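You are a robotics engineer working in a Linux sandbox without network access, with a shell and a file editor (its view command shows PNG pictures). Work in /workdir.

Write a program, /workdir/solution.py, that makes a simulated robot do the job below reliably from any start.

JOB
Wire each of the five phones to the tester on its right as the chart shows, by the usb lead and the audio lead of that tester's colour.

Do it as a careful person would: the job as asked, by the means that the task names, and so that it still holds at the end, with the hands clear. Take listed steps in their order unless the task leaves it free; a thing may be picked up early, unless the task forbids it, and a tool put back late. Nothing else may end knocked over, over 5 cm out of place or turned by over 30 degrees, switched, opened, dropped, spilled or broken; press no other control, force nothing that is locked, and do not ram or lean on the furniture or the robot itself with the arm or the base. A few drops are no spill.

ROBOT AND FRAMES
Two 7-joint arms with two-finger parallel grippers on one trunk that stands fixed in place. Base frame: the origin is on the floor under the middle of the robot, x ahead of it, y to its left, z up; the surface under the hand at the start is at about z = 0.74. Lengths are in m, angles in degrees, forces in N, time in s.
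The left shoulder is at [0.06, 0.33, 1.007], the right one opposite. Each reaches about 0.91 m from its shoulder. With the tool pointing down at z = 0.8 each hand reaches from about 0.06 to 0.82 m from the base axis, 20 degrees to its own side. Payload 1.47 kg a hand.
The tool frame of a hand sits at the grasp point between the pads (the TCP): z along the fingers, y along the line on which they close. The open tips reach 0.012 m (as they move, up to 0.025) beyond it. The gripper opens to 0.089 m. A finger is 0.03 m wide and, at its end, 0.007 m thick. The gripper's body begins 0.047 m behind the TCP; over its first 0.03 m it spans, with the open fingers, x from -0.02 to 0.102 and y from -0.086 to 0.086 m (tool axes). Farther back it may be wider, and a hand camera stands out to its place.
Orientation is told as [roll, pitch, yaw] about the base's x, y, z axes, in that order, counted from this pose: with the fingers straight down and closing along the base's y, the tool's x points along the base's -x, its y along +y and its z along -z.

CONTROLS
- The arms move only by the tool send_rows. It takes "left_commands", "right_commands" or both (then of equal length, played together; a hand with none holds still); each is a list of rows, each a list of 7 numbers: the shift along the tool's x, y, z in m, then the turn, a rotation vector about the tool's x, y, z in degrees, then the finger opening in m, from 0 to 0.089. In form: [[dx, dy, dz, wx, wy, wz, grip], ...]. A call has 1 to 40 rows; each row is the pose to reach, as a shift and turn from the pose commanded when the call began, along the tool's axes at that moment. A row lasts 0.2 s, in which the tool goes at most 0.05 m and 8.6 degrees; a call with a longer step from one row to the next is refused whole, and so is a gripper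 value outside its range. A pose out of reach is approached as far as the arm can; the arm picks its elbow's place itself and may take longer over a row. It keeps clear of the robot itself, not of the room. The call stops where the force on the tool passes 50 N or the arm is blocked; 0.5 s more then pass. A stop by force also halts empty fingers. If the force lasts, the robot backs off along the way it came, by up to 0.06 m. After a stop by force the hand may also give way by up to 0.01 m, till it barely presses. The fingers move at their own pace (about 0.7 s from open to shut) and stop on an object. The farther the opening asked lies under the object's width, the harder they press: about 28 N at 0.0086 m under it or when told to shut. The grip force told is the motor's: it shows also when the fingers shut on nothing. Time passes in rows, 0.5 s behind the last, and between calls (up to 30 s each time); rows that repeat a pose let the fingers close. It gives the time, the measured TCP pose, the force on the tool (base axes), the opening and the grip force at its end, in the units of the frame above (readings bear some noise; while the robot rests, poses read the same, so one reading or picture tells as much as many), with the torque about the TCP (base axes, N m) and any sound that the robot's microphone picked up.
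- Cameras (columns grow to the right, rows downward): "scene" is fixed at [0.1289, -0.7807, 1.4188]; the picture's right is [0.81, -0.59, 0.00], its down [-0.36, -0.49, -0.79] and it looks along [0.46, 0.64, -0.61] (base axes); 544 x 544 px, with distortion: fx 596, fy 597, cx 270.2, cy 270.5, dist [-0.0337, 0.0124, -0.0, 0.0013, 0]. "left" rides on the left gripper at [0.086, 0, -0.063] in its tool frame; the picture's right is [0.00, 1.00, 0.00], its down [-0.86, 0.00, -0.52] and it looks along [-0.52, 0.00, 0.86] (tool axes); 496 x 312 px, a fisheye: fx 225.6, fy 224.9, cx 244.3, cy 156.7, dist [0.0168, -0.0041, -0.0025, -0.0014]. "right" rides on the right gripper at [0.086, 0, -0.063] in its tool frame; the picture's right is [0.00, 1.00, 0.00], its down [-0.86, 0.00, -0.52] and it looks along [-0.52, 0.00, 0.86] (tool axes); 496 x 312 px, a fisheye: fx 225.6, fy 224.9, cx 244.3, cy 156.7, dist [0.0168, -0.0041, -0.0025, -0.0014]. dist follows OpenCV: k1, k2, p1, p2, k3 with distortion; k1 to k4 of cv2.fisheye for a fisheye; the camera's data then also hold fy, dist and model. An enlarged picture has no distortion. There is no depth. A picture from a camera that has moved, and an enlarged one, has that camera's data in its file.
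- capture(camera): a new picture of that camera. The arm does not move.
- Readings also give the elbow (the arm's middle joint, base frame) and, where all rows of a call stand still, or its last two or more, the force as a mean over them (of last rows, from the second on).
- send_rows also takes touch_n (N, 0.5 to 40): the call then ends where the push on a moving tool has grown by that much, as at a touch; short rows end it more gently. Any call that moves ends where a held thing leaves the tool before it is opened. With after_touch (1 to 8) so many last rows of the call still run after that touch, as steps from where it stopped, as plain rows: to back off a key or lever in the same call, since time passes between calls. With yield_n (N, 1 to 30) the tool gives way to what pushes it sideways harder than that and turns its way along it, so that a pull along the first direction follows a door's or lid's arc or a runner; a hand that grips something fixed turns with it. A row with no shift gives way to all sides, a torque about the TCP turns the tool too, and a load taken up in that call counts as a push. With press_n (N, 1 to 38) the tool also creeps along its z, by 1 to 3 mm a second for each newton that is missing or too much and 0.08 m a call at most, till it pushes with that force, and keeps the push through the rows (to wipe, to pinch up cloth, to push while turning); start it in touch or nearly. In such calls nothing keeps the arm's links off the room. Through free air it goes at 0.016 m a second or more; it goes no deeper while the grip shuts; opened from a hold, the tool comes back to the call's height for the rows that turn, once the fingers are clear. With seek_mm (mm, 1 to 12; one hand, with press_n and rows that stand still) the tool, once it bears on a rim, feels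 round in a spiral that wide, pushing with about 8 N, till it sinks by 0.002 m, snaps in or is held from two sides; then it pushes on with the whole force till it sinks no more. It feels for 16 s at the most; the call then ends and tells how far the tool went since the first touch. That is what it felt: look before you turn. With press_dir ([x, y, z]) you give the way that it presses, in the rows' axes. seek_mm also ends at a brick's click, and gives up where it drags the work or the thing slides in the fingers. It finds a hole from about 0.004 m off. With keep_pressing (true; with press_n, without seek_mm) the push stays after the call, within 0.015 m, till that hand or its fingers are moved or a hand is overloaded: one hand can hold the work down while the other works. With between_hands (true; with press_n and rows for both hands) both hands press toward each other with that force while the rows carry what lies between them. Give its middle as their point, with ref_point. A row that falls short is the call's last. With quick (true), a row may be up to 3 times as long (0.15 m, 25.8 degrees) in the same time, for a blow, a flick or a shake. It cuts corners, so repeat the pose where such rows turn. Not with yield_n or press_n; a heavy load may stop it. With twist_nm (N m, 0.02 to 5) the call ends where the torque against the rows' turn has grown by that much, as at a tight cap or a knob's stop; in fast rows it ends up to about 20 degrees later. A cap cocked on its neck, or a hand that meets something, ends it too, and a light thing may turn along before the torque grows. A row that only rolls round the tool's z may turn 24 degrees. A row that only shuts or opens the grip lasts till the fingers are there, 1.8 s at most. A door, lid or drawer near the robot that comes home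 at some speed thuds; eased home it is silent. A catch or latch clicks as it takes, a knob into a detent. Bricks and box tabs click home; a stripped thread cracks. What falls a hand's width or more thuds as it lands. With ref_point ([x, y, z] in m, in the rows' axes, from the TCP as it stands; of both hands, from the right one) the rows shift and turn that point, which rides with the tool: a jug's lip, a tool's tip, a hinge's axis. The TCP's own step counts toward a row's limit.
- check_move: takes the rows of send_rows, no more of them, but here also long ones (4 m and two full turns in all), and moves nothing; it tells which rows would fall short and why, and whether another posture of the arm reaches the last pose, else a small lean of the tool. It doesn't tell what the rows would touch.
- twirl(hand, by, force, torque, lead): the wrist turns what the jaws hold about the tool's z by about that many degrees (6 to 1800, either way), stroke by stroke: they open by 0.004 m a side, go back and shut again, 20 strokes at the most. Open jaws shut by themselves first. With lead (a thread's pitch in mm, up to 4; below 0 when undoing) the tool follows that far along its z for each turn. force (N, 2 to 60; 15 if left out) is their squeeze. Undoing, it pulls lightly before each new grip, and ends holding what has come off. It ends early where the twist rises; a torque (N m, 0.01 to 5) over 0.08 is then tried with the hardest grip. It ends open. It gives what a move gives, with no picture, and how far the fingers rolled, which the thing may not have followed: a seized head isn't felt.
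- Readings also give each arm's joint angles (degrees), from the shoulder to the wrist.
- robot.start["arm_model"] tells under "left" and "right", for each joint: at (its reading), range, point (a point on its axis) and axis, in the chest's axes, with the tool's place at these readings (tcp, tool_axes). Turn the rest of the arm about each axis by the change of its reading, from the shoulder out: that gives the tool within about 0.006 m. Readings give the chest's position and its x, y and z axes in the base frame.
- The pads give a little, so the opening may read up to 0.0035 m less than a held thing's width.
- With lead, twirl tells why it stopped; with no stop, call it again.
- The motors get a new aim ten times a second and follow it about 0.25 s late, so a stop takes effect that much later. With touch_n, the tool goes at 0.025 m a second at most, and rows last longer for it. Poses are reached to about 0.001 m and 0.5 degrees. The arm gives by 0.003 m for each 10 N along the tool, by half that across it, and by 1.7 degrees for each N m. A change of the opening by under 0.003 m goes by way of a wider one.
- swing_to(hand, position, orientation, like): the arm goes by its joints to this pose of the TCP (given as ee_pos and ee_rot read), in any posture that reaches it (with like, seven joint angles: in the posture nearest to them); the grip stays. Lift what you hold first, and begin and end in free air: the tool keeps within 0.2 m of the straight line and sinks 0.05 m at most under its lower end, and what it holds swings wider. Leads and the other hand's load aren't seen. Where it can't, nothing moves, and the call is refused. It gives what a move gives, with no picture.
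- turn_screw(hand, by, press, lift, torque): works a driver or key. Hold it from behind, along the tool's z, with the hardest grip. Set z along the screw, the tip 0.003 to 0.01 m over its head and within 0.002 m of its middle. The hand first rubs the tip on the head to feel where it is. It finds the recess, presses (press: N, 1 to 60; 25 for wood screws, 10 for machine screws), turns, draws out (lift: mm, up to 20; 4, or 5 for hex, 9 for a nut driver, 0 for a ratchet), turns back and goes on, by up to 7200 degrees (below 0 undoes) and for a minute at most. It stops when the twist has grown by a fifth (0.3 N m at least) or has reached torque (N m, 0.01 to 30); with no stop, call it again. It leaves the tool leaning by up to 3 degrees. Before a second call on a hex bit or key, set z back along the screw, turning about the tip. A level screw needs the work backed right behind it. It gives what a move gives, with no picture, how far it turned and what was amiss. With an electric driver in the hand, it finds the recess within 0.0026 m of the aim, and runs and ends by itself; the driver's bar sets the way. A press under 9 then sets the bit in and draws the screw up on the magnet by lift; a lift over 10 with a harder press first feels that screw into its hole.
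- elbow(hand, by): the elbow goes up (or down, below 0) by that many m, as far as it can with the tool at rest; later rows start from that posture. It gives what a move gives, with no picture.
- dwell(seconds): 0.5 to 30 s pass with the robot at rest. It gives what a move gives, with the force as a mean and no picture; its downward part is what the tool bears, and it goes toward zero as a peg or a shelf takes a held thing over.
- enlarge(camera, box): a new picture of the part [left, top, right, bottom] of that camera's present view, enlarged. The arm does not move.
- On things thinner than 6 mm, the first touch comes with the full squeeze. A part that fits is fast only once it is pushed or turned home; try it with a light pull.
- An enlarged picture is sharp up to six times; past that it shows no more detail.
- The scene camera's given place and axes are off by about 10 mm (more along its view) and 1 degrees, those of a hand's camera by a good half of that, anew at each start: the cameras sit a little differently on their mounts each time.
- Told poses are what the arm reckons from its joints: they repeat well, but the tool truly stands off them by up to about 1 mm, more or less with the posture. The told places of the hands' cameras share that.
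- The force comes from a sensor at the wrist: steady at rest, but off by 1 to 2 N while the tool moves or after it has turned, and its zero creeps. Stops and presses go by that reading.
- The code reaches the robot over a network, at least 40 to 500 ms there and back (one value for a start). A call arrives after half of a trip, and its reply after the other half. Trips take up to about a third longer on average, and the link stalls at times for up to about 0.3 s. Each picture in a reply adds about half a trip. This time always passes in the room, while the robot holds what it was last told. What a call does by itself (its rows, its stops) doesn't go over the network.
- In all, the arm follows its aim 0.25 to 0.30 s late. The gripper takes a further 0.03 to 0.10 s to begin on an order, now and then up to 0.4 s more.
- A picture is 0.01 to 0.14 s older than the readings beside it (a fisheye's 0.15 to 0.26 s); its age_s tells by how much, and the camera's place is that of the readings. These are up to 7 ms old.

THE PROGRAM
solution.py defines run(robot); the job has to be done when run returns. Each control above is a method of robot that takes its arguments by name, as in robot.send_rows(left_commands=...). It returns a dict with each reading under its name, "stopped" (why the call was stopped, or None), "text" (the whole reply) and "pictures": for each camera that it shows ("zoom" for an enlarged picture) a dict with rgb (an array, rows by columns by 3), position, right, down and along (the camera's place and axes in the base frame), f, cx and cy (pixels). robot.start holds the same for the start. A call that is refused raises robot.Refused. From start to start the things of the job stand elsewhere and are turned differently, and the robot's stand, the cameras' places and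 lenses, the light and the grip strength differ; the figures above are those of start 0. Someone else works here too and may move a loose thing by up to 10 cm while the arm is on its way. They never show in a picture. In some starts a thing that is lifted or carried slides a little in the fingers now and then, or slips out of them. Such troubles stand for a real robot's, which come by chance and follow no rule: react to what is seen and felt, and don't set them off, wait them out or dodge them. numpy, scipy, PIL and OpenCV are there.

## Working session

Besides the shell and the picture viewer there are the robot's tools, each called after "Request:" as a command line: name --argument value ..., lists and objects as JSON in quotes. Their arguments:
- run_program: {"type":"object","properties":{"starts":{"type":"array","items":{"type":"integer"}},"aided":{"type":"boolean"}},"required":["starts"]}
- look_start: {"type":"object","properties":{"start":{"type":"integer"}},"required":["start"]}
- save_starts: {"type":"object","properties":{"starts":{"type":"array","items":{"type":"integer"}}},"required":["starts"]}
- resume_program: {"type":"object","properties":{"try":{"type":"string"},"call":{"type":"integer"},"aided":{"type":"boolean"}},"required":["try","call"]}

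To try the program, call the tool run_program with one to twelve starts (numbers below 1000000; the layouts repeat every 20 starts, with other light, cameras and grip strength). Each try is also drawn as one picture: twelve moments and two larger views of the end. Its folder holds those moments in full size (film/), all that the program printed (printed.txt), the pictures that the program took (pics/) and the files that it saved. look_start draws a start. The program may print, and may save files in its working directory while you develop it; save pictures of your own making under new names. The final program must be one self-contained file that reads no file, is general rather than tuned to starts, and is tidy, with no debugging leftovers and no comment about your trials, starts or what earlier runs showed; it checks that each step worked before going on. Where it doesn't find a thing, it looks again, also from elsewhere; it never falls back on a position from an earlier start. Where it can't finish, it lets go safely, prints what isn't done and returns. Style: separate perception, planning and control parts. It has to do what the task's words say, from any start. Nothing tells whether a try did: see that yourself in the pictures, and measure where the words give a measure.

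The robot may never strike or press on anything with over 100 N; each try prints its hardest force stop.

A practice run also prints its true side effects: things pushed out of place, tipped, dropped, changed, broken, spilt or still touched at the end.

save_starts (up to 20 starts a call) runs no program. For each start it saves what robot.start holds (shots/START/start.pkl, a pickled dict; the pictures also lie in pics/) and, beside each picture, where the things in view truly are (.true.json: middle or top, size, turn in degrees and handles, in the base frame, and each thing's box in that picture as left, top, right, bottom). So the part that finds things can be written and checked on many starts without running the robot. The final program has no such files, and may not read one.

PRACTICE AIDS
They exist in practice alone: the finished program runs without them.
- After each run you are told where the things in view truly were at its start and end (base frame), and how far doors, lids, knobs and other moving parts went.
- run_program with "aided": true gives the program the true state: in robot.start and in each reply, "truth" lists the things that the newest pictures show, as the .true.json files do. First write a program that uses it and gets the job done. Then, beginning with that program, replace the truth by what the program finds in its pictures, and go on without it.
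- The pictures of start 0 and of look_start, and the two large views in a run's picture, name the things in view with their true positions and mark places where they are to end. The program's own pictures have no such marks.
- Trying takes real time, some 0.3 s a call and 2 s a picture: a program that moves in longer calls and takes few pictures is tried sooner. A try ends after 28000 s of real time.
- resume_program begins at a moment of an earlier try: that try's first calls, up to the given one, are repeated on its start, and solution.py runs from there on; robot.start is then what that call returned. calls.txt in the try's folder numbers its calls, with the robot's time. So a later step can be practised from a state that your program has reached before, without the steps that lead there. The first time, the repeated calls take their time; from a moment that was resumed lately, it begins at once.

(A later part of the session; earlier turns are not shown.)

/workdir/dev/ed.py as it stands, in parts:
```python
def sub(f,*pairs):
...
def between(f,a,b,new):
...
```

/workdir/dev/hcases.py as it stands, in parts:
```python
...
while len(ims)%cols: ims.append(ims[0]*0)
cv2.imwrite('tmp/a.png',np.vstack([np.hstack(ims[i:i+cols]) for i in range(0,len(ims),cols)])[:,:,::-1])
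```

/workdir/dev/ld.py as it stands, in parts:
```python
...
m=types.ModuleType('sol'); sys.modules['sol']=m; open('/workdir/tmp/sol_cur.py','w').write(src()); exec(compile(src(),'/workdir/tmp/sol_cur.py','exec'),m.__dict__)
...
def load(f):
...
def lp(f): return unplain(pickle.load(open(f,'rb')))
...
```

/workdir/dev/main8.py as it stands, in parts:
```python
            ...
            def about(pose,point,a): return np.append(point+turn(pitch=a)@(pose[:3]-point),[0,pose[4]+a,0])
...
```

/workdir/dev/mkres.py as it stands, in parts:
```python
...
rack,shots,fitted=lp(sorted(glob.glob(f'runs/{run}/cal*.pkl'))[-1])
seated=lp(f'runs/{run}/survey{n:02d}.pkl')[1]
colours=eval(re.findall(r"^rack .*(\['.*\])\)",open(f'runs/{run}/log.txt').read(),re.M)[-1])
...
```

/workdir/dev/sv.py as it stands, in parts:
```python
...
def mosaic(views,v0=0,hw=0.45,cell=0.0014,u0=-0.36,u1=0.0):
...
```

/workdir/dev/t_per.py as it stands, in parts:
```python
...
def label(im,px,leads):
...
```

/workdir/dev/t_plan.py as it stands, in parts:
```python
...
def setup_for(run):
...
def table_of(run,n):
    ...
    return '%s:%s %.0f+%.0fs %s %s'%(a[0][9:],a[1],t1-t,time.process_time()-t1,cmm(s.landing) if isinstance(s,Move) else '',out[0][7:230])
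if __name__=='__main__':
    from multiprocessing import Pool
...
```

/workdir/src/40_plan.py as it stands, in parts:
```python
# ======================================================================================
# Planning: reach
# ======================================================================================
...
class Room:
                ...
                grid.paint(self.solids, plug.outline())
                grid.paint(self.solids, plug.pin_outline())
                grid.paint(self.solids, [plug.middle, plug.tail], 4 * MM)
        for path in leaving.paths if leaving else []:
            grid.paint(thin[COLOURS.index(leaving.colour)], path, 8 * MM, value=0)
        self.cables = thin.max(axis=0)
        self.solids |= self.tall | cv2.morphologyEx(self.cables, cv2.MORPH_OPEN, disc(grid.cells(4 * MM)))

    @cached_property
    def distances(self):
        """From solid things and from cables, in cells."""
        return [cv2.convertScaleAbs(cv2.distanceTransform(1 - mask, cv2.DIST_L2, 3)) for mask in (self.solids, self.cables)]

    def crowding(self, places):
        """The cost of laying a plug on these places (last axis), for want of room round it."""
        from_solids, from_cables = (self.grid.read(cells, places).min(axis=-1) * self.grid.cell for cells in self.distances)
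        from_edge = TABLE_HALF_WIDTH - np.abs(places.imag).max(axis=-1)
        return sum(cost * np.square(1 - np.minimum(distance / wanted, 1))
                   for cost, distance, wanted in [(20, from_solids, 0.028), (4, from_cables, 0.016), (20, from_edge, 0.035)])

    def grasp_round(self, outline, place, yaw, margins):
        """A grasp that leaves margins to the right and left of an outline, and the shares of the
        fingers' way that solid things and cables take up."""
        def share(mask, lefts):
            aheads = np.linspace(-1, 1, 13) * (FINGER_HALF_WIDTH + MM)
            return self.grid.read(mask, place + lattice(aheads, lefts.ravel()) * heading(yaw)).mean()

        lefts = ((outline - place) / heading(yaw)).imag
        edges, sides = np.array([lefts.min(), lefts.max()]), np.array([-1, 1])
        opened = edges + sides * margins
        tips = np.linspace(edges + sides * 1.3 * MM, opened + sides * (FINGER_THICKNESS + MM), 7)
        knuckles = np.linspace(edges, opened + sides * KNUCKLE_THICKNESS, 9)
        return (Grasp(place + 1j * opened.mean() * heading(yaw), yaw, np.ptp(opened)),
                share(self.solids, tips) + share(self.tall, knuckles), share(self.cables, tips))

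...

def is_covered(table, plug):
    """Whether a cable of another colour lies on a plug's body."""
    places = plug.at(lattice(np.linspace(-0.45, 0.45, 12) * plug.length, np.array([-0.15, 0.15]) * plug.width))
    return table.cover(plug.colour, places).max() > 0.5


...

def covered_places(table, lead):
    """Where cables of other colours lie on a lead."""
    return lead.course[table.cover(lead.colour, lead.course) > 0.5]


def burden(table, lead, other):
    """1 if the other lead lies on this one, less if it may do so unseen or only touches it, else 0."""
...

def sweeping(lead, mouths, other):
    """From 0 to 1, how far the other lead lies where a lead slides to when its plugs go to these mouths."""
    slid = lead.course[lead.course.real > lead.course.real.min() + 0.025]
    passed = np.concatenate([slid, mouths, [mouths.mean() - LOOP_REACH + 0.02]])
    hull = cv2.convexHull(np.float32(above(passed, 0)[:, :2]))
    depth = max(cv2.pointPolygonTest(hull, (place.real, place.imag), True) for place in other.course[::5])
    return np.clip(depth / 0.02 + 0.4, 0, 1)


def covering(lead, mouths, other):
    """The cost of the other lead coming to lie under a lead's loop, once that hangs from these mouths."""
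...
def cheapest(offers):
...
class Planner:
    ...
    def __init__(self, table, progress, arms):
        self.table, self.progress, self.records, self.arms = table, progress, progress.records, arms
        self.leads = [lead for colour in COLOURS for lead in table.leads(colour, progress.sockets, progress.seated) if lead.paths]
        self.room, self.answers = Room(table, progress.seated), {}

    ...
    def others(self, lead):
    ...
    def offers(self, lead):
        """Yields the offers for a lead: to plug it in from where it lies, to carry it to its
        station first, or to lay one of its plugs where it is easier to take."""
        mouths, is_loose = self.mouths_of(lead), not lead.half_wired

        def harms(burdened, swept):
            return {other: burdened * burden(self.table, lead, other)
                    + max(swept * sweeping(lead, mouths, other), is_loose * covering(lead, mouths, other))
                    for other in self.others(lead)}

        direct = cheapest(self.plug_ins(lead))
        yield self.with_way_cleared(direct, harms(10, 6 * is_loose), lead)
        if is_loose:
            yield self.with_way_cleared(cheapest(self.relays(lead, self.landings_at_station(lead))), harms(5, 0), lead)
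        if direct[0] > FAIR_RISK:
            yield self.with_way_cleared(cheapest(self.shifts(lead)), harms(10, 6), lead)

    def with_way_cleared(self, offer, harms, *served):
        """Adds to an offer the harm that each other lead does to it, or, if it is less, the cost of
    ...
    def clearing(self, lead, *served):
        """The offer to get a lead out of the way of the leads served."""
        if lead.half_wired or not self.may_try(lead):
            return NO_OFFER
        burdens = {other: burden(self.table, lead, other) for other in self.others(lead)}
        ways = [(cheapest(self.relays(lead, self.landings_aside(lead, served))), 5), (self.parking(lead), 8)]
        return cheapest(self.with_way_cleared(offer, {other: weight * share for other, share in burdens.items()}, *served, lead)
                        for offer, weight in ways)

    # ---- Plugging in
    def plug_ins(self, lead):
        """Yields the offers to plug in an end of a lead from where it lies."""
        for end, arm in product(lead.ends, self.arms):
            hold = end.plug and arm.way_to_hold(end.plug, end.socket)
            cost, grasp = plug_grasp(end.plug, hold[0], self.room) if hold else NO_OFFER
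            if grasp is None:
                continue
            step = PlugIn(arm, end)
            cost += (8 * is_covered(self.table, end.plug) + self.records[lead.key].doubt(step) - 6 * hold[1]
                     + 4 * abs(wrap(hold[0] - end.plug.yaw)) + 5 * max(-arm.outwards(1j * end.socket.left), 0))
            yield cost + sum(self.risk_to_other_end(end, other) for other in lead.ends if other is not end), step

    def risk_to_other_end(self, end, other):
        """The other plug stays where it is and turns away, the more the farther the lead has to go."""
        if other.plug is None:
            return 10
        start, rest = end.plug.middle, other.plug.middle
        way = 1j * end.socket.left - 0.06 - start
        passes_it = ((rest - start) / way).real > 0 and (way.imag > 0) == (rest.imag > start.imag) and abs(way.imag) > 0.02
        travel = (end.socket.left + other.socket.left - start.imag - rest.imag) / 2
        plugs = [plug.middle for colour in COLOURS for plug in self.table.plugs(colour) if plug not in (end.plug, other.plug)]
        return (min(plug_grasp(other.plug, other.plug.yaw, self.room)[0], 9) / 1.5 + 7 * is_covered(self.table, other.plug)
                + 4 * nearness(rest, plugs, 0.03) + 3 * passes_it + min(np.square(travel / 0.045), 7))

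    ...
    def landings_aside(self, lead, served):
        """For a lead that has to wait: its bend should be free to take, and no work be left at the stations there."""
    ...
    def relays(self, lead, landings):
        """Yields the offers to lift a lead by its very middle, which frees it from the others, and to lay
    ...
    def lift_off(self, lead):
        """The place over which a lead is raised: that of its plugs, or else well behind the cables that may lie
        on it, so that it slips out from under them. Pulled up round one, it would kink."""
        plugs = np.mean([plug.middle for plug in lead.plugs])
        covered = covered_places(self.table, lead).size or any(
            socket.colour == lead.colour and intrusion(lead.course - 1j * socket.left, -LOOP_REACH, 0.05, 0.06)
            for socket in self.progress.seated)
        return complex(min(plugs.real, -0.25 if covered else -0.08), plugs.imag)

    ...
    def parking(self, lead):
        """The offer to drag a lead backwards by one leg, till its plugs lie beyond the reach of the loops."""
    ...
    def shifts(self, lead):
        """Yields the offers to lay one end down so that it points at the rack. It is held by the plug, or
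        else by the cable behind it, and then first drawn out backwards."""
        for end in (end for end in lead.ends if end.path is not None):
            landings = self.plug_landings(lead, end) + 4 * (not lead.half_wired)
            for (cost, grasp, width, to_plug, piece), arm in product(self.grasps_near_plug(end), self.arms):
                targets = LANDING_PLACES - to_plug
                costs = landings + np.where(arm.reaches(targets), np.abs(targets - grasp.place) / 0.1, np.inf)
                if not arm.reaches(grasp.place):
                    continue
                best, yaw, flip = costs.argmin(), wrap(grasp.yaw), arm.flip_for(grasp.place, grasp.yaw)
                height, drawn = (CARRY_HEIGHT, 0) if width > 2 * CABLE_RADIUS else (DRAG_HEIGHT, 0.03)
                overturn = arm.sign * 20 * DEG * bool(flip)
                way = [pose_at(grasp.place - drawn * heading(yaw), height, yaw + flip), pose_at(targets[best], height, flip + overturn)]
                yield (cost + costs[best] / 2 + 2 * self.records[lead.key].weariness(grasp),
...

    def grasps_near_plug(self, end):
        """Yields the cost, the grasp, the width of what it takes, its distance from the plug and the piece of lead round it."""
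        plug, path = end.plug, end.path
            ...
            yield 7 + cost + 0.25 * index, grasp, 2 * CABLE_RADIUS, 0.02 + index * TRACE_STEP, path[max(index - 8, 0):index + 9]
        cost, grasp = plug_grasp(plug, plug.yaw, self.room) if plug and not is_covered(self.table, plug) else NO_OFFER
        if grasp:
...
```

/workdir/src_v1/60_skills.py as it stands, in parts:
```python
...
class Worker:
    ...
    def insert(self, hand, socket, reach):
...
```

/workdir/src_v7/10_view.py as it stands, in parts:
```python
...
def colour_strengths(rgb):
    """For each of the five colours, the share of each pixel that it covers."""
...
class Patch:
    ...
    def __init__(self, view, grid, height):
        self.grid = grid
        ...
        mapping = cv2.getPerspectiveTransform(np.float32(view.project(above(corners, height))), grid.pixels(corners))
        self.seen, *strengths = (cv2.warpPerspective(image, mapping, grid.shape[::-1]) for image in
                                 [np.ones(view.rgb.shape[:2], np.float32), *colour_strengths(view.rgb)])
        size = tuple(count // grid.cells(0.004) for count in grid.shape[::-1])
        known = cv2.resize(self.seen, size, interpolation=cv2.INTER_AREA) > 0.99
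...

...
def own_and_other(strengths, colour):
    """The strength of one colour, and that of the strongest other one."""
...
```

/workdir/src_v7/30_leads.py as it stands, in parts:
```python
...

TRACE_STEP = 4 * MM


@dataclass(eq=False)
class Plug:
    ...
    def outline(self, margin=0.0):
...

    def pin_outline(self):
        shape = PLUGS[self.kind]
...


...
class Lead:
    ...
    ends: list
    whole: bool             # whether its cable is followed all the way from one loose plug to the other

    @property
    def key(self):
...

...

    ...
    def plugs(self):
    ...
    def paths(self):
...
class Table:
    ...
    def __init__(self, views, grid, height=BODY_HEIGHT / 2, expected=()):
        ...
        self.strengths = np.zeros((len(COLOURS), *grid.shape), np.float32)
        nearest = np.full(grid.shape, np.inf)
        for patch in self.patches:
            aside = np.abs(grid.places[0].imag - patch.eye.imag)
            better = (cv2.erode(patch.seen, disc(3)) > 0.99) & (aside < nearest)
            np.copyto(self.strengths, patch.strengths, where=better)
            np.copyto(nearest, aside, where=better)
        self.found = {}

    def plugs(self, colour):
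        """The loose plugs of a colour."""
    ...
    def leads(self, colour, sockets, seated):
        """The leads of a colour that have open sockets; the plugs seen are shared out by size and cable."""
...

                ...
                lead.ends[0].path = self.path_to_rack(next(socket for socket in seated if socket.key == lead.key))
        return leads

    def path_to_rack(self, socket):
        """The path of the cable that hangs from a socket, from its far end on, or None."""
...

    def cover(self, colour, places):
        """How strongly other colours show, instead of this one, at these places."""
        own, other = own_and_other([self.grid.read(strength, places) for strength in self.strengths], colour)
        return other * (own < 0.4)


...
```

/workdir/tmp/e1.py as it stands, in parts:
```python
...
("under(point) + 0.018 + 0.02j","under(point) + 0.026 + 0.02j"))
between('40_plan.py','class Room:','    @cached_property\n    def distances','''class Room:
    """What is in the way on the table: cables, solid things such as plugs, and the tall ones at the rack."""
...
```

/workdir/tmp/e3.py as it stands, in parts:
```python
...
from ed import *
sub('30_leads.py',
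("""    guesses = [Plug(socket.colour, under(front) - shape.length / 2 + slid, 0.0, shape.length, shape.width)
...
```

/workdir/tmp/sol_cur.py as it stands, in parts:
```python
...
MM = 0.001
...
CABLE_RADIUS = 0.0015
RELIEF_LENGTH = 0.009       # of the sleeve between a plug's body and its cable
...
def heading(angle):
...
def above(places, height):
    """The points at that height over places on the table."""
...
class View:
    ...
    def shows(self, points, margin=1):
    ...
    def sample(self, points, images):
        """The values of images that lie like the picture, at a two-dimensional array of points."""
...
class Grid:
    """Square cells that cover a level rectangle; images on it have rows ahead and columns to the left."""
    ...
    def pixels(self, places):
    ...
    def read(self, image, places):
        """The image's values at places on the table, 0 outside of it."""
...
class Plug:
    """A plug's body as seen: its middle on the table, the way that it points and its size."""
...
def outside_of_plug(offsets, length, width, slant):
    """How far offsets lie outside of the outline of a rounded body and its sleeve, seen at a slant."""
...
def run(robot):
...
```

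```bash
cd /workdir && cat > dev/t_cross.py <<'EOF'
import sys,os,re; sys.path.insert(0,'dev')
from ld import *
def chroma_of(views,places):
    "best view for these places, sampled"
    c=places.mean()
    ok=[v for v in views if v.shows(above(places.ravel(),0.0038),4).all()] or views
    v=min(ok,key=lambda v:abs(v.position[1]-c.imag))
    return v,v.sample(above(places,0.0038),[np.ptp(v.rgb.astype(np.float32),axis=2)])[0]
def fine(path): return np.interp(np.arange(0,len(path)-1,0.2),range(len(path)),path)
def dim(views,a,b,lo,hi,lat,near):
    d=np.abs(a[:,None]-b).min(axis=1); n=1j*np.gradient(a); n/=np.abs(n)
    sel=np.abs(a-near)<0.035
    a,d,n=a[sel],d[sel],n[sel]
    v,c=chroma_of(views,a[:,None]+n[:,None]*np.linspace(-lat,lat,5)); c=c.max(axis=1)
    fl=(d>lo)&(d<hi); ref=d>0.007
    if fl.sum()<1 or ref.sum()<3: return np.nan
    return c[fl].mean()/np.median(c[ref])
cases=[]; seen=set()
for f in sorted(glob.glob('tmp/cache/*.pkl')):
    A,_=pickle.load(open(f,'rb')); run,n=f[10:-13],int(f[-6:-4]); views=None
    for x,y in combinations(A,2):
        if not(x['whole'] and y['whole']): continue
        a,b=fine(x['paths'][0]),fine(y['paths'][0]); D=np.abs(a[:,None]-b).min(axis=1)
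        lab,k=ndimage.label(D<0.002)
        for i in range(1,k+1):
            p=a[lab==i].mean(); key=(run,x['key'],y['key'],round(p.real/0.02),round(p.imag/0.02))
            if key in seen: continue
            seen.add(key); same=x['key'][0]==y['key'][0]
            if not same and (n>6): continue
            views=views or lp(f'runs/{run}/survey{n:02d}.pkl')[0]
            sc=[dim(views,a,b,*P,p)-dim(views,b,a,*P,p) for P in [(0.002,0.004,0.0005),(0.0025,0.005,0.001),(0.003,0.006,0.001),(0.002,0.005,0.001)]]
            truth=None
            if not same:
                ca,cb=[len(z['cov']) and np.abs(z['cov']-p).min()<0.004 for z in (x,y)]
                if ca==cb: continue
                truth=bool(cb)
            g=Grid(p-0.015-0.015j,p+0.015+0.015j-1e-6,0.0002); v,_=chroma_of(views,g.places)
            im=np.moveaxis(v.sample(above(g.places,0.0038),[v.rgb[...,j].copy() for j in range(3)]),0,-1).copy()
            for q in a[(np.abs(a-p)>0.011)&(np.abs(a-p)<0.014)]: cv2.circle(im,tuple(int(t) for t in g.pixels(q)[0]),1,(255,255,255),-1)
            cases.append((same,truth,sc,im[:150,:150][::-1,::-1].copy(),run[1:3]+':'+run[9:]+':%d'%n))
pickle.dump(cases,open('tmp/cross.pkl','wb'))
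D=[c for c in cases if not c[0]]
for j in range(4):
    s=np.array([c[2][j]*(1 if c[1] else -1) for c in D]); s=s[np.isfinite(s)]; print(j,len(s),'right %.2f'%(s>0).mean(),'mean %.3f sd %.3f'%(s.mean(),s.std()))
S=[c for c in cases if c[0]]; print(len(S)); ims=[]
for c in S[:84]:
    im=np.pad(c[3],((0,152-c[3].shape[0]),(0,152-c[3].shape[1]),(0,0))); cv2.putText(im,' '.join('%.0f'%(100*s) for s in c[2]),(2,12),0,0.42,(0,0,0),1); cv2.putText(im,c[4],(2,146),0,0.36,(255,0,255),1); ims.append(im)
while len(ims)%12: ims.append(ims[0]*0)
cv2.imwrite('tmp/a.png',np.vstack([np.hstack(ims[i:i+12]) for i in range(0,len(ims),12)])[:,:,::-1])
EOF
python3 dev/t_cross.py
```

```text
0 96 right 0.93 mean -0.141 sd 3.295
1 96 right 0.92 mean -0.174 sd 3.134
2 96 right 0.94 mean -0.203 sd 3.073
3 96 right 0.88 mean -0.176 sd 3.115
36
```

View /workdir/tmp/a.png

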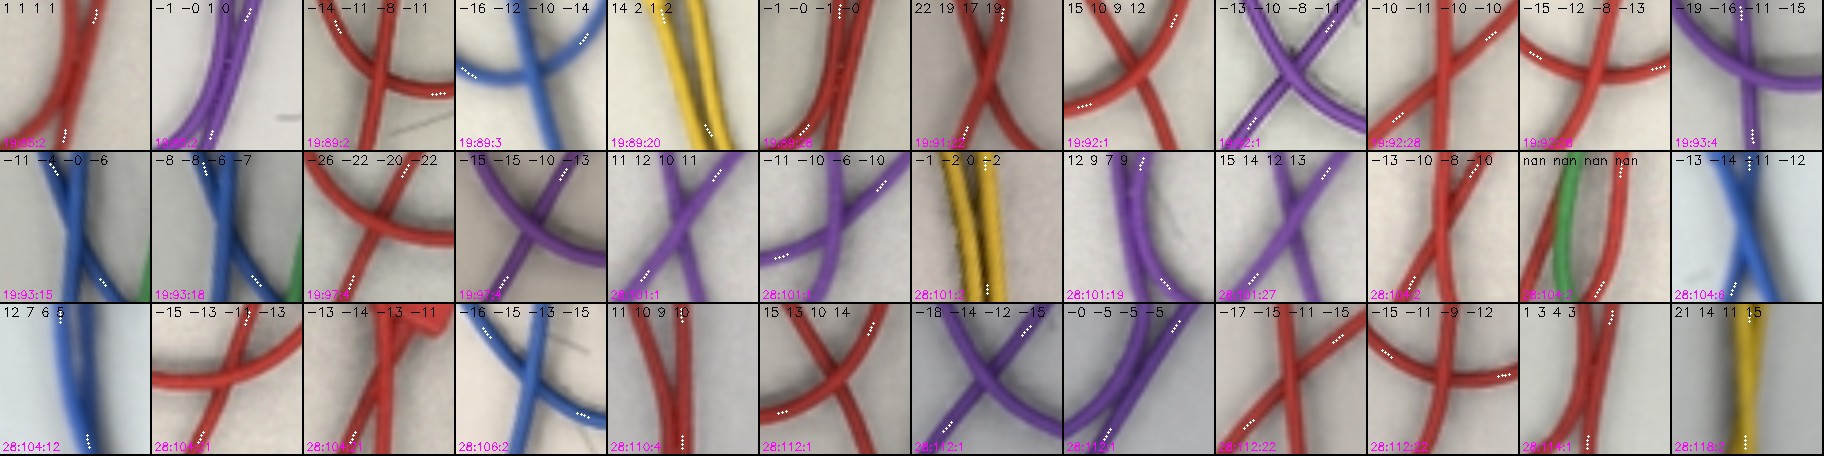

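```bash
cd /workdir && cat > dev/t_cross2.py <<'EOF'
import sys,os,re; sys.path.insert(0,'dev')
from ld import *
exec(open('dev/t_cross.py').read().split('cases=[]')[0].split('from ld import *')[1])
def shade(views,a,d,near,lo=0.0005,hi=0.0025):
    n=1j*np.gradient(a); n/=np.abs(n); sel=np.abs(a-near)<0.035
    a,d,n=a[sel],d[sel],n[sel]
    v,c=chroma_of(views,a[:,None]+n[:,None]*np.linspace(-.0005,.0005,3)); c=c.max(axis=1)
    fl=(d>lo)&(d<hi); ref=d>0.0055
    return c[fl].mean()/np.median(c[ref]) if fl.sum() and ref.sum()>2 else np.nan
cases=[]; seen=set(); cc=[]
for f in sorted(glob.glob('tmp/cache/*.pkl')):
    A,_=pickle.load(open(f,'rb')); run,n=f[10:-13],int(f[-6:-4]); views=None
    for x in A:
      for y in A:
        if x is y or x['key'][0]!=y['key'][0] or not y['paths']: continue
        b=fine(y['paths'][0])
        for pl in x['plugs']:
            P=Plug('',*pl); d=outside_of_plug((b-P.middle)/heading(P.yaw),P.length,P.width,0j)
            d=np.maximum(d,np.abs(b-P.middle)-0.022)
            if d.min()>0: continue
            p=b[d<0].mean(); key=(run,x['key'],round(p.real/0.02),round(p.imag/0.02))
            if key in seen: continue
            seen.add(key); views=views or lp(f'runs/{run}/survey{n:02d}.pkl')[0]
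            sc=[shade(views,b,d,p),shade(views,b,d,p,0.001,0.0035)]
            g=Grid(p-0.0225-0.0225j,p+0.0225+0.0225j-1e-6,0.0002); v,_=chroma_of(views,g.places)
            im=np.moveaxis(v.sample(above(g.places,0.0038),[v.rgb[...,j].copy() for j in range(3)]),0,-1).copy()
            for q in b[(np.abs(b-p)>0.017)&(np.abs(b-p)<0.021)]: cv2.circle(im,tuple(int(t) for t in g.pixels(q)[0]),1,(255,255,255),-1)
            cases.append((sc,im[:225,:225][::-1,::-1].copy(),run[1:3]+':'+run[9:]+':%d'%n))
        if x['whole'] and y['whole'] and id(x)<id(y):
            a=fine(x['paths'][0]); D=np.abs(a[:,None]-b); lab,k=ndimage.label(D.min(axis=1)<0.002)
            for i in range(1,k+1):
                p=a[lab==i].mean(); key=(run,x['key'][0],round(p.real/0.02),round(p.imag/0.02))
                if key in seen: continue
                seen.add(key); views=views or lp(f'runs/{run}/survey{n:02d}.pkl')[0]
                cc.append(sorted([round(float(shade(views,a,D.min(axis=1)-0.0015,p)),2),round(float(shade(views,b,D.min(axis=0)-0.0015,p)),2)]))
print(sorted(cc))
ims=[]
for c in cases[:40]:
    im=np.pad(c[1],((0,227-c[1].shape[0]),(0,227-c[1].shape[1]),(0,0))); cv2.putText(im,' '.join('%.0f'%(100*s) for s in c[0]),(2,14),0,0.55,(0,0,0),1); cv2.putText(im,c[2],(2,220),0,0.45,(255,0,255),1); ims.append(im)
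while len(ims)%8: ims.append(ims[0]*0)
cv2.imwrite('tmp/a.png',np.vstack([np.hstack(ims[i:i+8]) for i in range(0,len(ims),8)])[:,:,::-1])
EOF
python3 dev/t_cross2.py
```

```text
[[0.8, 1.06], [0.83, 1.03], [0.85, 1.04], [0.85, 1.06], [0.87, 1.0], [0.87, 1.01], [0.87, 1.02], [0.87, 1.02], [0.87, 1.02], [0.88, 1.01], [0.88, 1.01], [0.88, 1.01], [0.88, 1.03], [0.89, 1.03], [0.89, 1.04], [0.9, 1.02], [0.9, 1.08], [0.9, 1.08], [0.91, 1.02], [0.91, 1.07], [0.92, 1.03], [0.92, 1.03], [0.92, 1.04], [0.92, 1.04], [0.93, 0.94], [0.93, 1.05], [0.93, 1.08], [0.96, 1.07], [0.96, 1.08], [0.97, 0.98], [0.98, 0.98], [0.99, 1.08], [1.0, 1.01], [1.02, 1.03], [1.04, 1.04], [nan, nan]]
```

View /workdir/tmp/a.png

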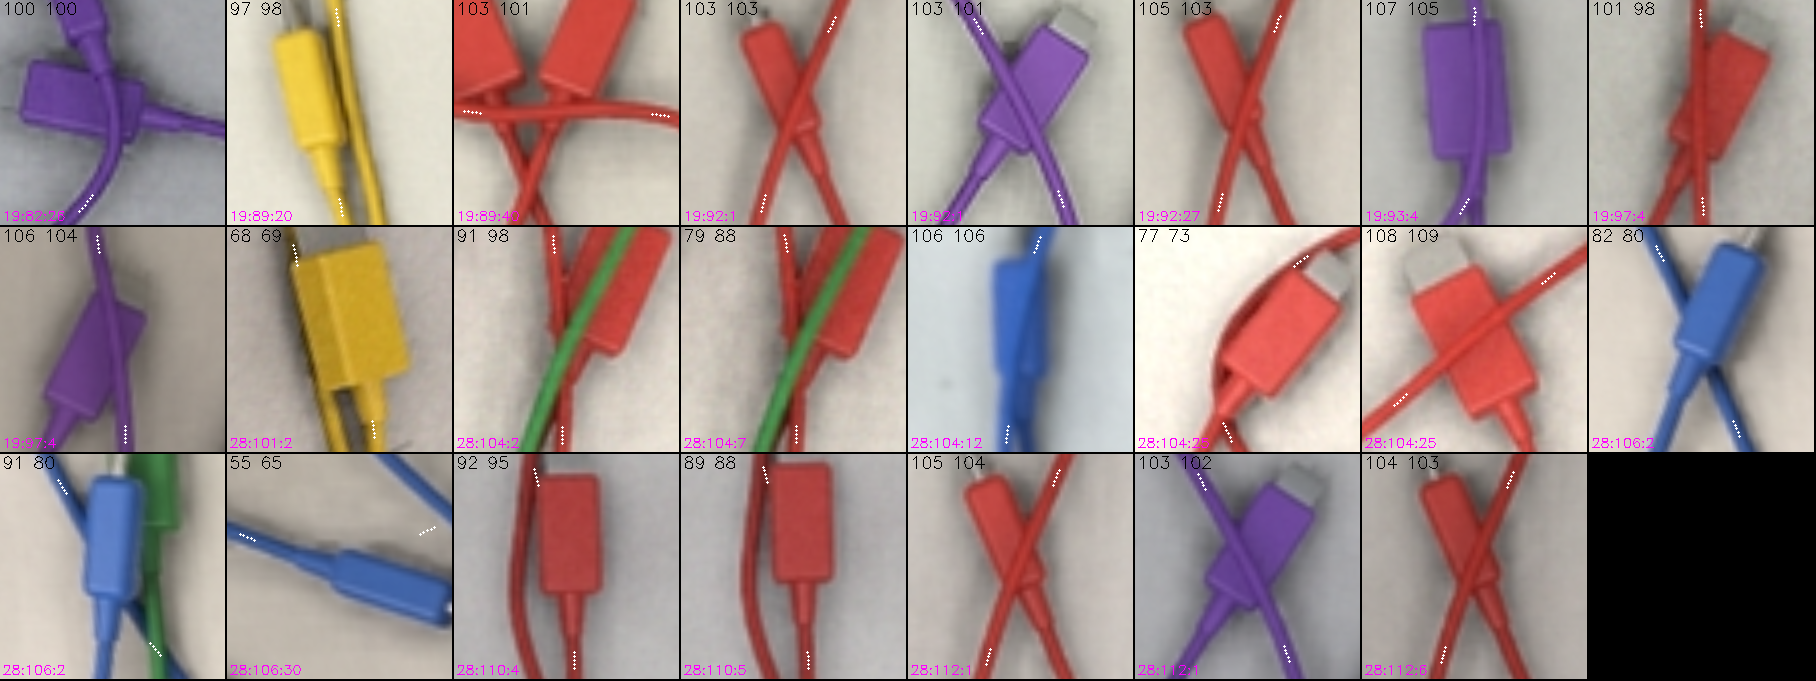

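```bash
cd /workdir && cat > tmp/e.py <<'EOF'
import sys; sys.path.insert(0,'dev')
from ed import *
sub('10_view.py',
("""        self.seen, *strengths = (cv2.warpPerspective(image, mapping, grid.shape[::-1]) for image in
                                 [np.ones(view.rgb.shape[:2], np.float32), *colour_strengths(view.rgb)])
""","""        images = [np.ones(view.rgb.shape[:2], np.float32), np.float32(np.ptp(view.rgb, axis=2)), *colour_strengths(view.rgb)]
        self.seen, self.chroma, *strengths = (cv2.warpPerspective(image, mapping, grid.shape[::-1]) for image in images)
"""))
sub('30_leads.py',
("""    whole: bool             # whether its cable is followed all the way from one loose plug to the other
""","""    whole: bool             # whether its cable is followed all the way from one loose plug to the other
    covered: np.ndarray = None      # the places at which other leads are seen to lie on it
"""),
("""    @cached_property
    def course(self):
        \"\"\"Places in small steps all along its cable and its plugs.\"\"\"
        cables = [np.interp(np.arange(0, len(path) - 1, 0.4), range(len(path)), path) for path in self.paths]
        return np.concatenate([*cables[:1 if self.whole else 2], *(np.linspace(plug.tail, plug.front, 20) for plug in self.plugs)])
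""","""    @cached_property
    def cable(self):
        \"\"\"Places in small steps all along its cable.\"\"\"
        return np.concatenate([np.interp(np.arange(0, len(path) - 1, 0.25), range(len(path)), path)
                               for path in self.paths[:1 if self.whole else 2]])

    @cached_property
    def course(self):
        \"\"\"Places all along its cable and its plugs.\"\"\"
        return np.concatenate([self.cable[::2], *(np.linspace(plug.tail, plug.front, 20) for plug in self.plugs)])

    def gaps_to(self, places):
        \"\"\"How far places lie outside of its outline.\"\"\"
        return reduce(np.minimum, (plug.gaps_to(places) for plug in self.plugs),
                      np.abs(places[:, None] - self.cable).min(axis=1) - CABLE_RADIUS)

    def is_covered_at(self, plug):
        return np.any(np.abs(self.covered - plug.middle) < plug.length / 2)
"""),
("""    def pin_outline(self):""","""    def gaps_to(self, places):
        \"\"\"How far places lie outside of its body and its sleeve.\"\"\"
        offsets = (places - self.middle) / heading(self.yaw)
        return np.maximum(outside_of_plug(offsets, self.length, self.width, 0j), -offsets.real - self.length / 2 - RELIEF_LENGTH)

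    def pin_outline(self):"""),
("""        nearest = np.full(grid.shape, np.inf)
""","""        self.chroma, nearest = np.zeros(grid.shape, np.float32), np.full(grid.shape, np.inf, np.float32)
"""),
("""            np.copyto(self.strengths, patch.strengths, where=better)
            np.copyto(nearest, aside, where=better)
""","""            for whole, part in [(self.strengths, patch.strengths), (self.chroma, patch.chroma), (nearest, aside)]:
                np.copyto(whole, part, where=better)
"""),
("""        return leads

""","""        leads = [lead for lead in leads if lead.paths]
        for lead in leads:
            lead.covered = np.concatenate([self.hidden_places(lead), *(self.underpasses(lead, other) for other in leads if other is not lead)])
        return leads

"""),
("""    def cover(self, colour, places):
        \"\"\"How strongly other colours show, instead of this one, at these places.\"\"\"
        own, other = own_and_other([self.grid.read(strength, places) for strength in self.strengths], colour)
        return other * (own < 0.4)
""","""    def hidden_places(self, lead):
        \"\"\"Where other colours show instead of a lead.\"\"\"
        own, other = own_and_other([self.grid.read(strength, lead.course) for strength in self.strengths], lead.colour)
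        return lead.course[(other > 0.5) & (own < 0.4)]

    def underpasses(self, lead, other):
        \"\"\"Where a lead passes under another of its colour: there it is shaded more than that one.\"\"\"
        crossings, count = ndimage.label(other.gaps_to(lead.course) < 0.7 * MM)
        places = [lead.course[crossings == number + 1].mean() for number in range(count)]
        return [place for place in places if self.light_on(lead, other, place) < self.light_on(other, lead, place) - 0.035]

    def light_on(self, lead, other, place):
        \"\"\"How bright a lead's cable is right beside the other lead at a crossing, compared with farther off.\"\"\"
        near = np.abs(lead.cable - place) < 0.035
        cable, across = lead.cable[near], 0.5j * MM * heading(np.angle(np.gradient(lead.cable)[near]))
        gaps = other.gaps_to(cable)
        beside, clear = (0.5 * MM < gaps) & (gaps < 2.5 * MM), gaps > 5.5 * MM
        if np.abs(lead.cable - place).min() > 4 * MM and any(plug.gaps_to(place) < MM for plug in lead.plugs) or not (beside.any() and clear.any()):
            return HALF_SHADE
        chroma = self.grid.read(self.chroma, cable + np.outer([-1, 0, 1], across)).max(axis=0)
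        return chroma[beside].mean() / (np.median(chroma[clear]) + 1e-6)
"""),
("TRACE_STEP = 4 * MM\n","TRACE_STEP = 4 * MM\nHALF_SHADE = 0.955          # between the light on the upper and on the lower cable at a crossing\n"))
between('40_plan.py','def is_covered(table, plug):','# ======================================================================================\n# Planning: how leads','')
between('40_plan.py','def covered_places(table, lead):','def sweeping(','''def burden(lead, other):
    """The cost of moving a lead that touches the other one. If that lies on it, it is hoisted and thrown about."""
    def touches(places):
        return np.any(np.abs(places[:, None] - other.course) < 5 * MM)

    return 13 if touches(lead.covered) else 2 * touches(lead.course)


''')
sub('40_plan.py',
("for lead in table.leads(colour, progress.sockets, progress.seated) if lead.paths]","for lead in table.leads(colour, progress.sockets, progress.seated)]"),
("""        def harms(burdened, swept):
            return {other: burdened * burden(self.table, lead, other)
                    + max(swept * sweeping(lead, mouths, other), is_loose * covering(lead, mouths, other))
""","""        def harms(swept):
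            return {other: burden(lead, other) + max(swept * sweeping(lead, mouths, other), is_loose * covering(lead, mouths, other))
"""),
("harms(10, 6 * is_loose)","harms(6 * is_loose)"),("harms(5, 0)","harms(0)"),("harms(10, 6)","harms(6)"),
("""        burdens = {other: burden(self.table, lead, other) for other in self.others(lead)}
        ways = [(cheapest(self.relays(lead, self.landings_aside(lead, served))), 5), (self.parking(lead), 8)]
        return cheapest(self.with_way_cleared(offer, {other: weight * share for other, share in burdens.items()}, *served, lead)
                        for offer, weight in ways)
""","""        offer = cheapest([*self.relays(lead, self.landings_aside(lead, served)), self.parking(lead)])
        return self.with_way_cleared(offer, {other: burden(lead, other) for other in self.others(lead)}, *served, lead)
"""),
("8 * is_covered(self.table, end.plug)","8 * lead.is_covered_at(end.plug)"),
("self.risk_to_other_end(end, other) for","self.risk_to_other_end(lead, end, other) for"),
("def risk_to_other_end(self, end, other):","def risk_to_other_end(self, lead, end, other):"),
("7 * is_covered(self.table, other.plug)","7 * lead.is_covered_at(other.plug)"),
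("covered = covered_places(self.table, lead).size or any(","covered = lead.covered.size or any("),
("product(self.grasps_near_plug(end), self.arms)","product(self.grasps_near_plug(lead, end), self.arms)"),
("def grasps_near_plug(self, end):","def grasps_near_plug(self, lead, end):"),
("not is_covered(self.table, plug)","not lead.is_covered_at(plug)"))
EOF
python3 tmp/e.py && dev/mk.sh; grep -n "\.cover(\|is_covered(\|covered_places" src/*.py; cat > dev/t_under.py <<'EOF'
import sys,os,re; sys.path.insert(0,'dev')
from t_plan import *
m.log=lambda *a:None
def one(a):
    run,n,col=a; p,arms=setup_for(run); table,seated=table_of(run,n); L=table.leads(col,p.sockets,seated)
    if len(L)<2: return None
    c=np.concatenate([l.course for l in L]); v0=(c.imag.min()+c.imag.max())/2
    from sv import mosaic
    im=mosaic(lp(f'runs/{run}/survey{n:02d}.pkl')[0],v0,0.08,0.0006,-0.32,-0.02)
    g=Grid(complex(-0.32,v0-0.08),complex(-0.02,v0+0.08-1e-6),0.0006); im=im[::-1,::-1].copy()
    for l,o in (L,L[::-1]):
        for q in table.underpasses(l,o): cv2.circle(im,tuple(int(t) for t in g.pixels(q)[0]),11,(0,0,0) if l.key[1]=='usb' else (0,255,255),1)
    im=im[::-1,::-1].copy(); cv2.putText(im,run[1:3]+':'+run[9:]+':%d'%n,(2,14),0,0.5,(255,0,255),1); return im[:500,:266]
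if __name__=='__main__':
    from multiprocessing import Pool
    J=[('028',106,29,'blue'),('028',115,33,'green'),('019',89,28,'red'),('028',104,24,'red'),('028',104,25,'red'),('019',99,16,'blue'),('028',112,21,'red'),('028',101,27,'purple'),('028',104,11,'blue'),('028',118,8,'yellow'),('019',97,17,'red'),('019',82,25,'purple'),('028',112,2,'purple'),('028',101,10,'yellow'),('028',110,23,'red'),('019',97,5,'purple'),('019',89,40,'red'),('028',114,5,'red'),('019',85,2,'purple'),('019',91,33,'red'),('019',93,15,'purple')]
    ims=[i for i in Pool(2).map(one,[(f'{a}_start{b}',n,c) for a,b,n,c in J]) if i is not None]
    while len(ims)%7: ims.append(ims[0]*0)
    cv2.imwrite('tmp/a.png',np.vstack([np.hstack(ims[i:i+7]) for i in range(0,len(ims),7)])[:,:,::-1])
EOF
python3 dev/t_under.py
```

```text
(no output)
```

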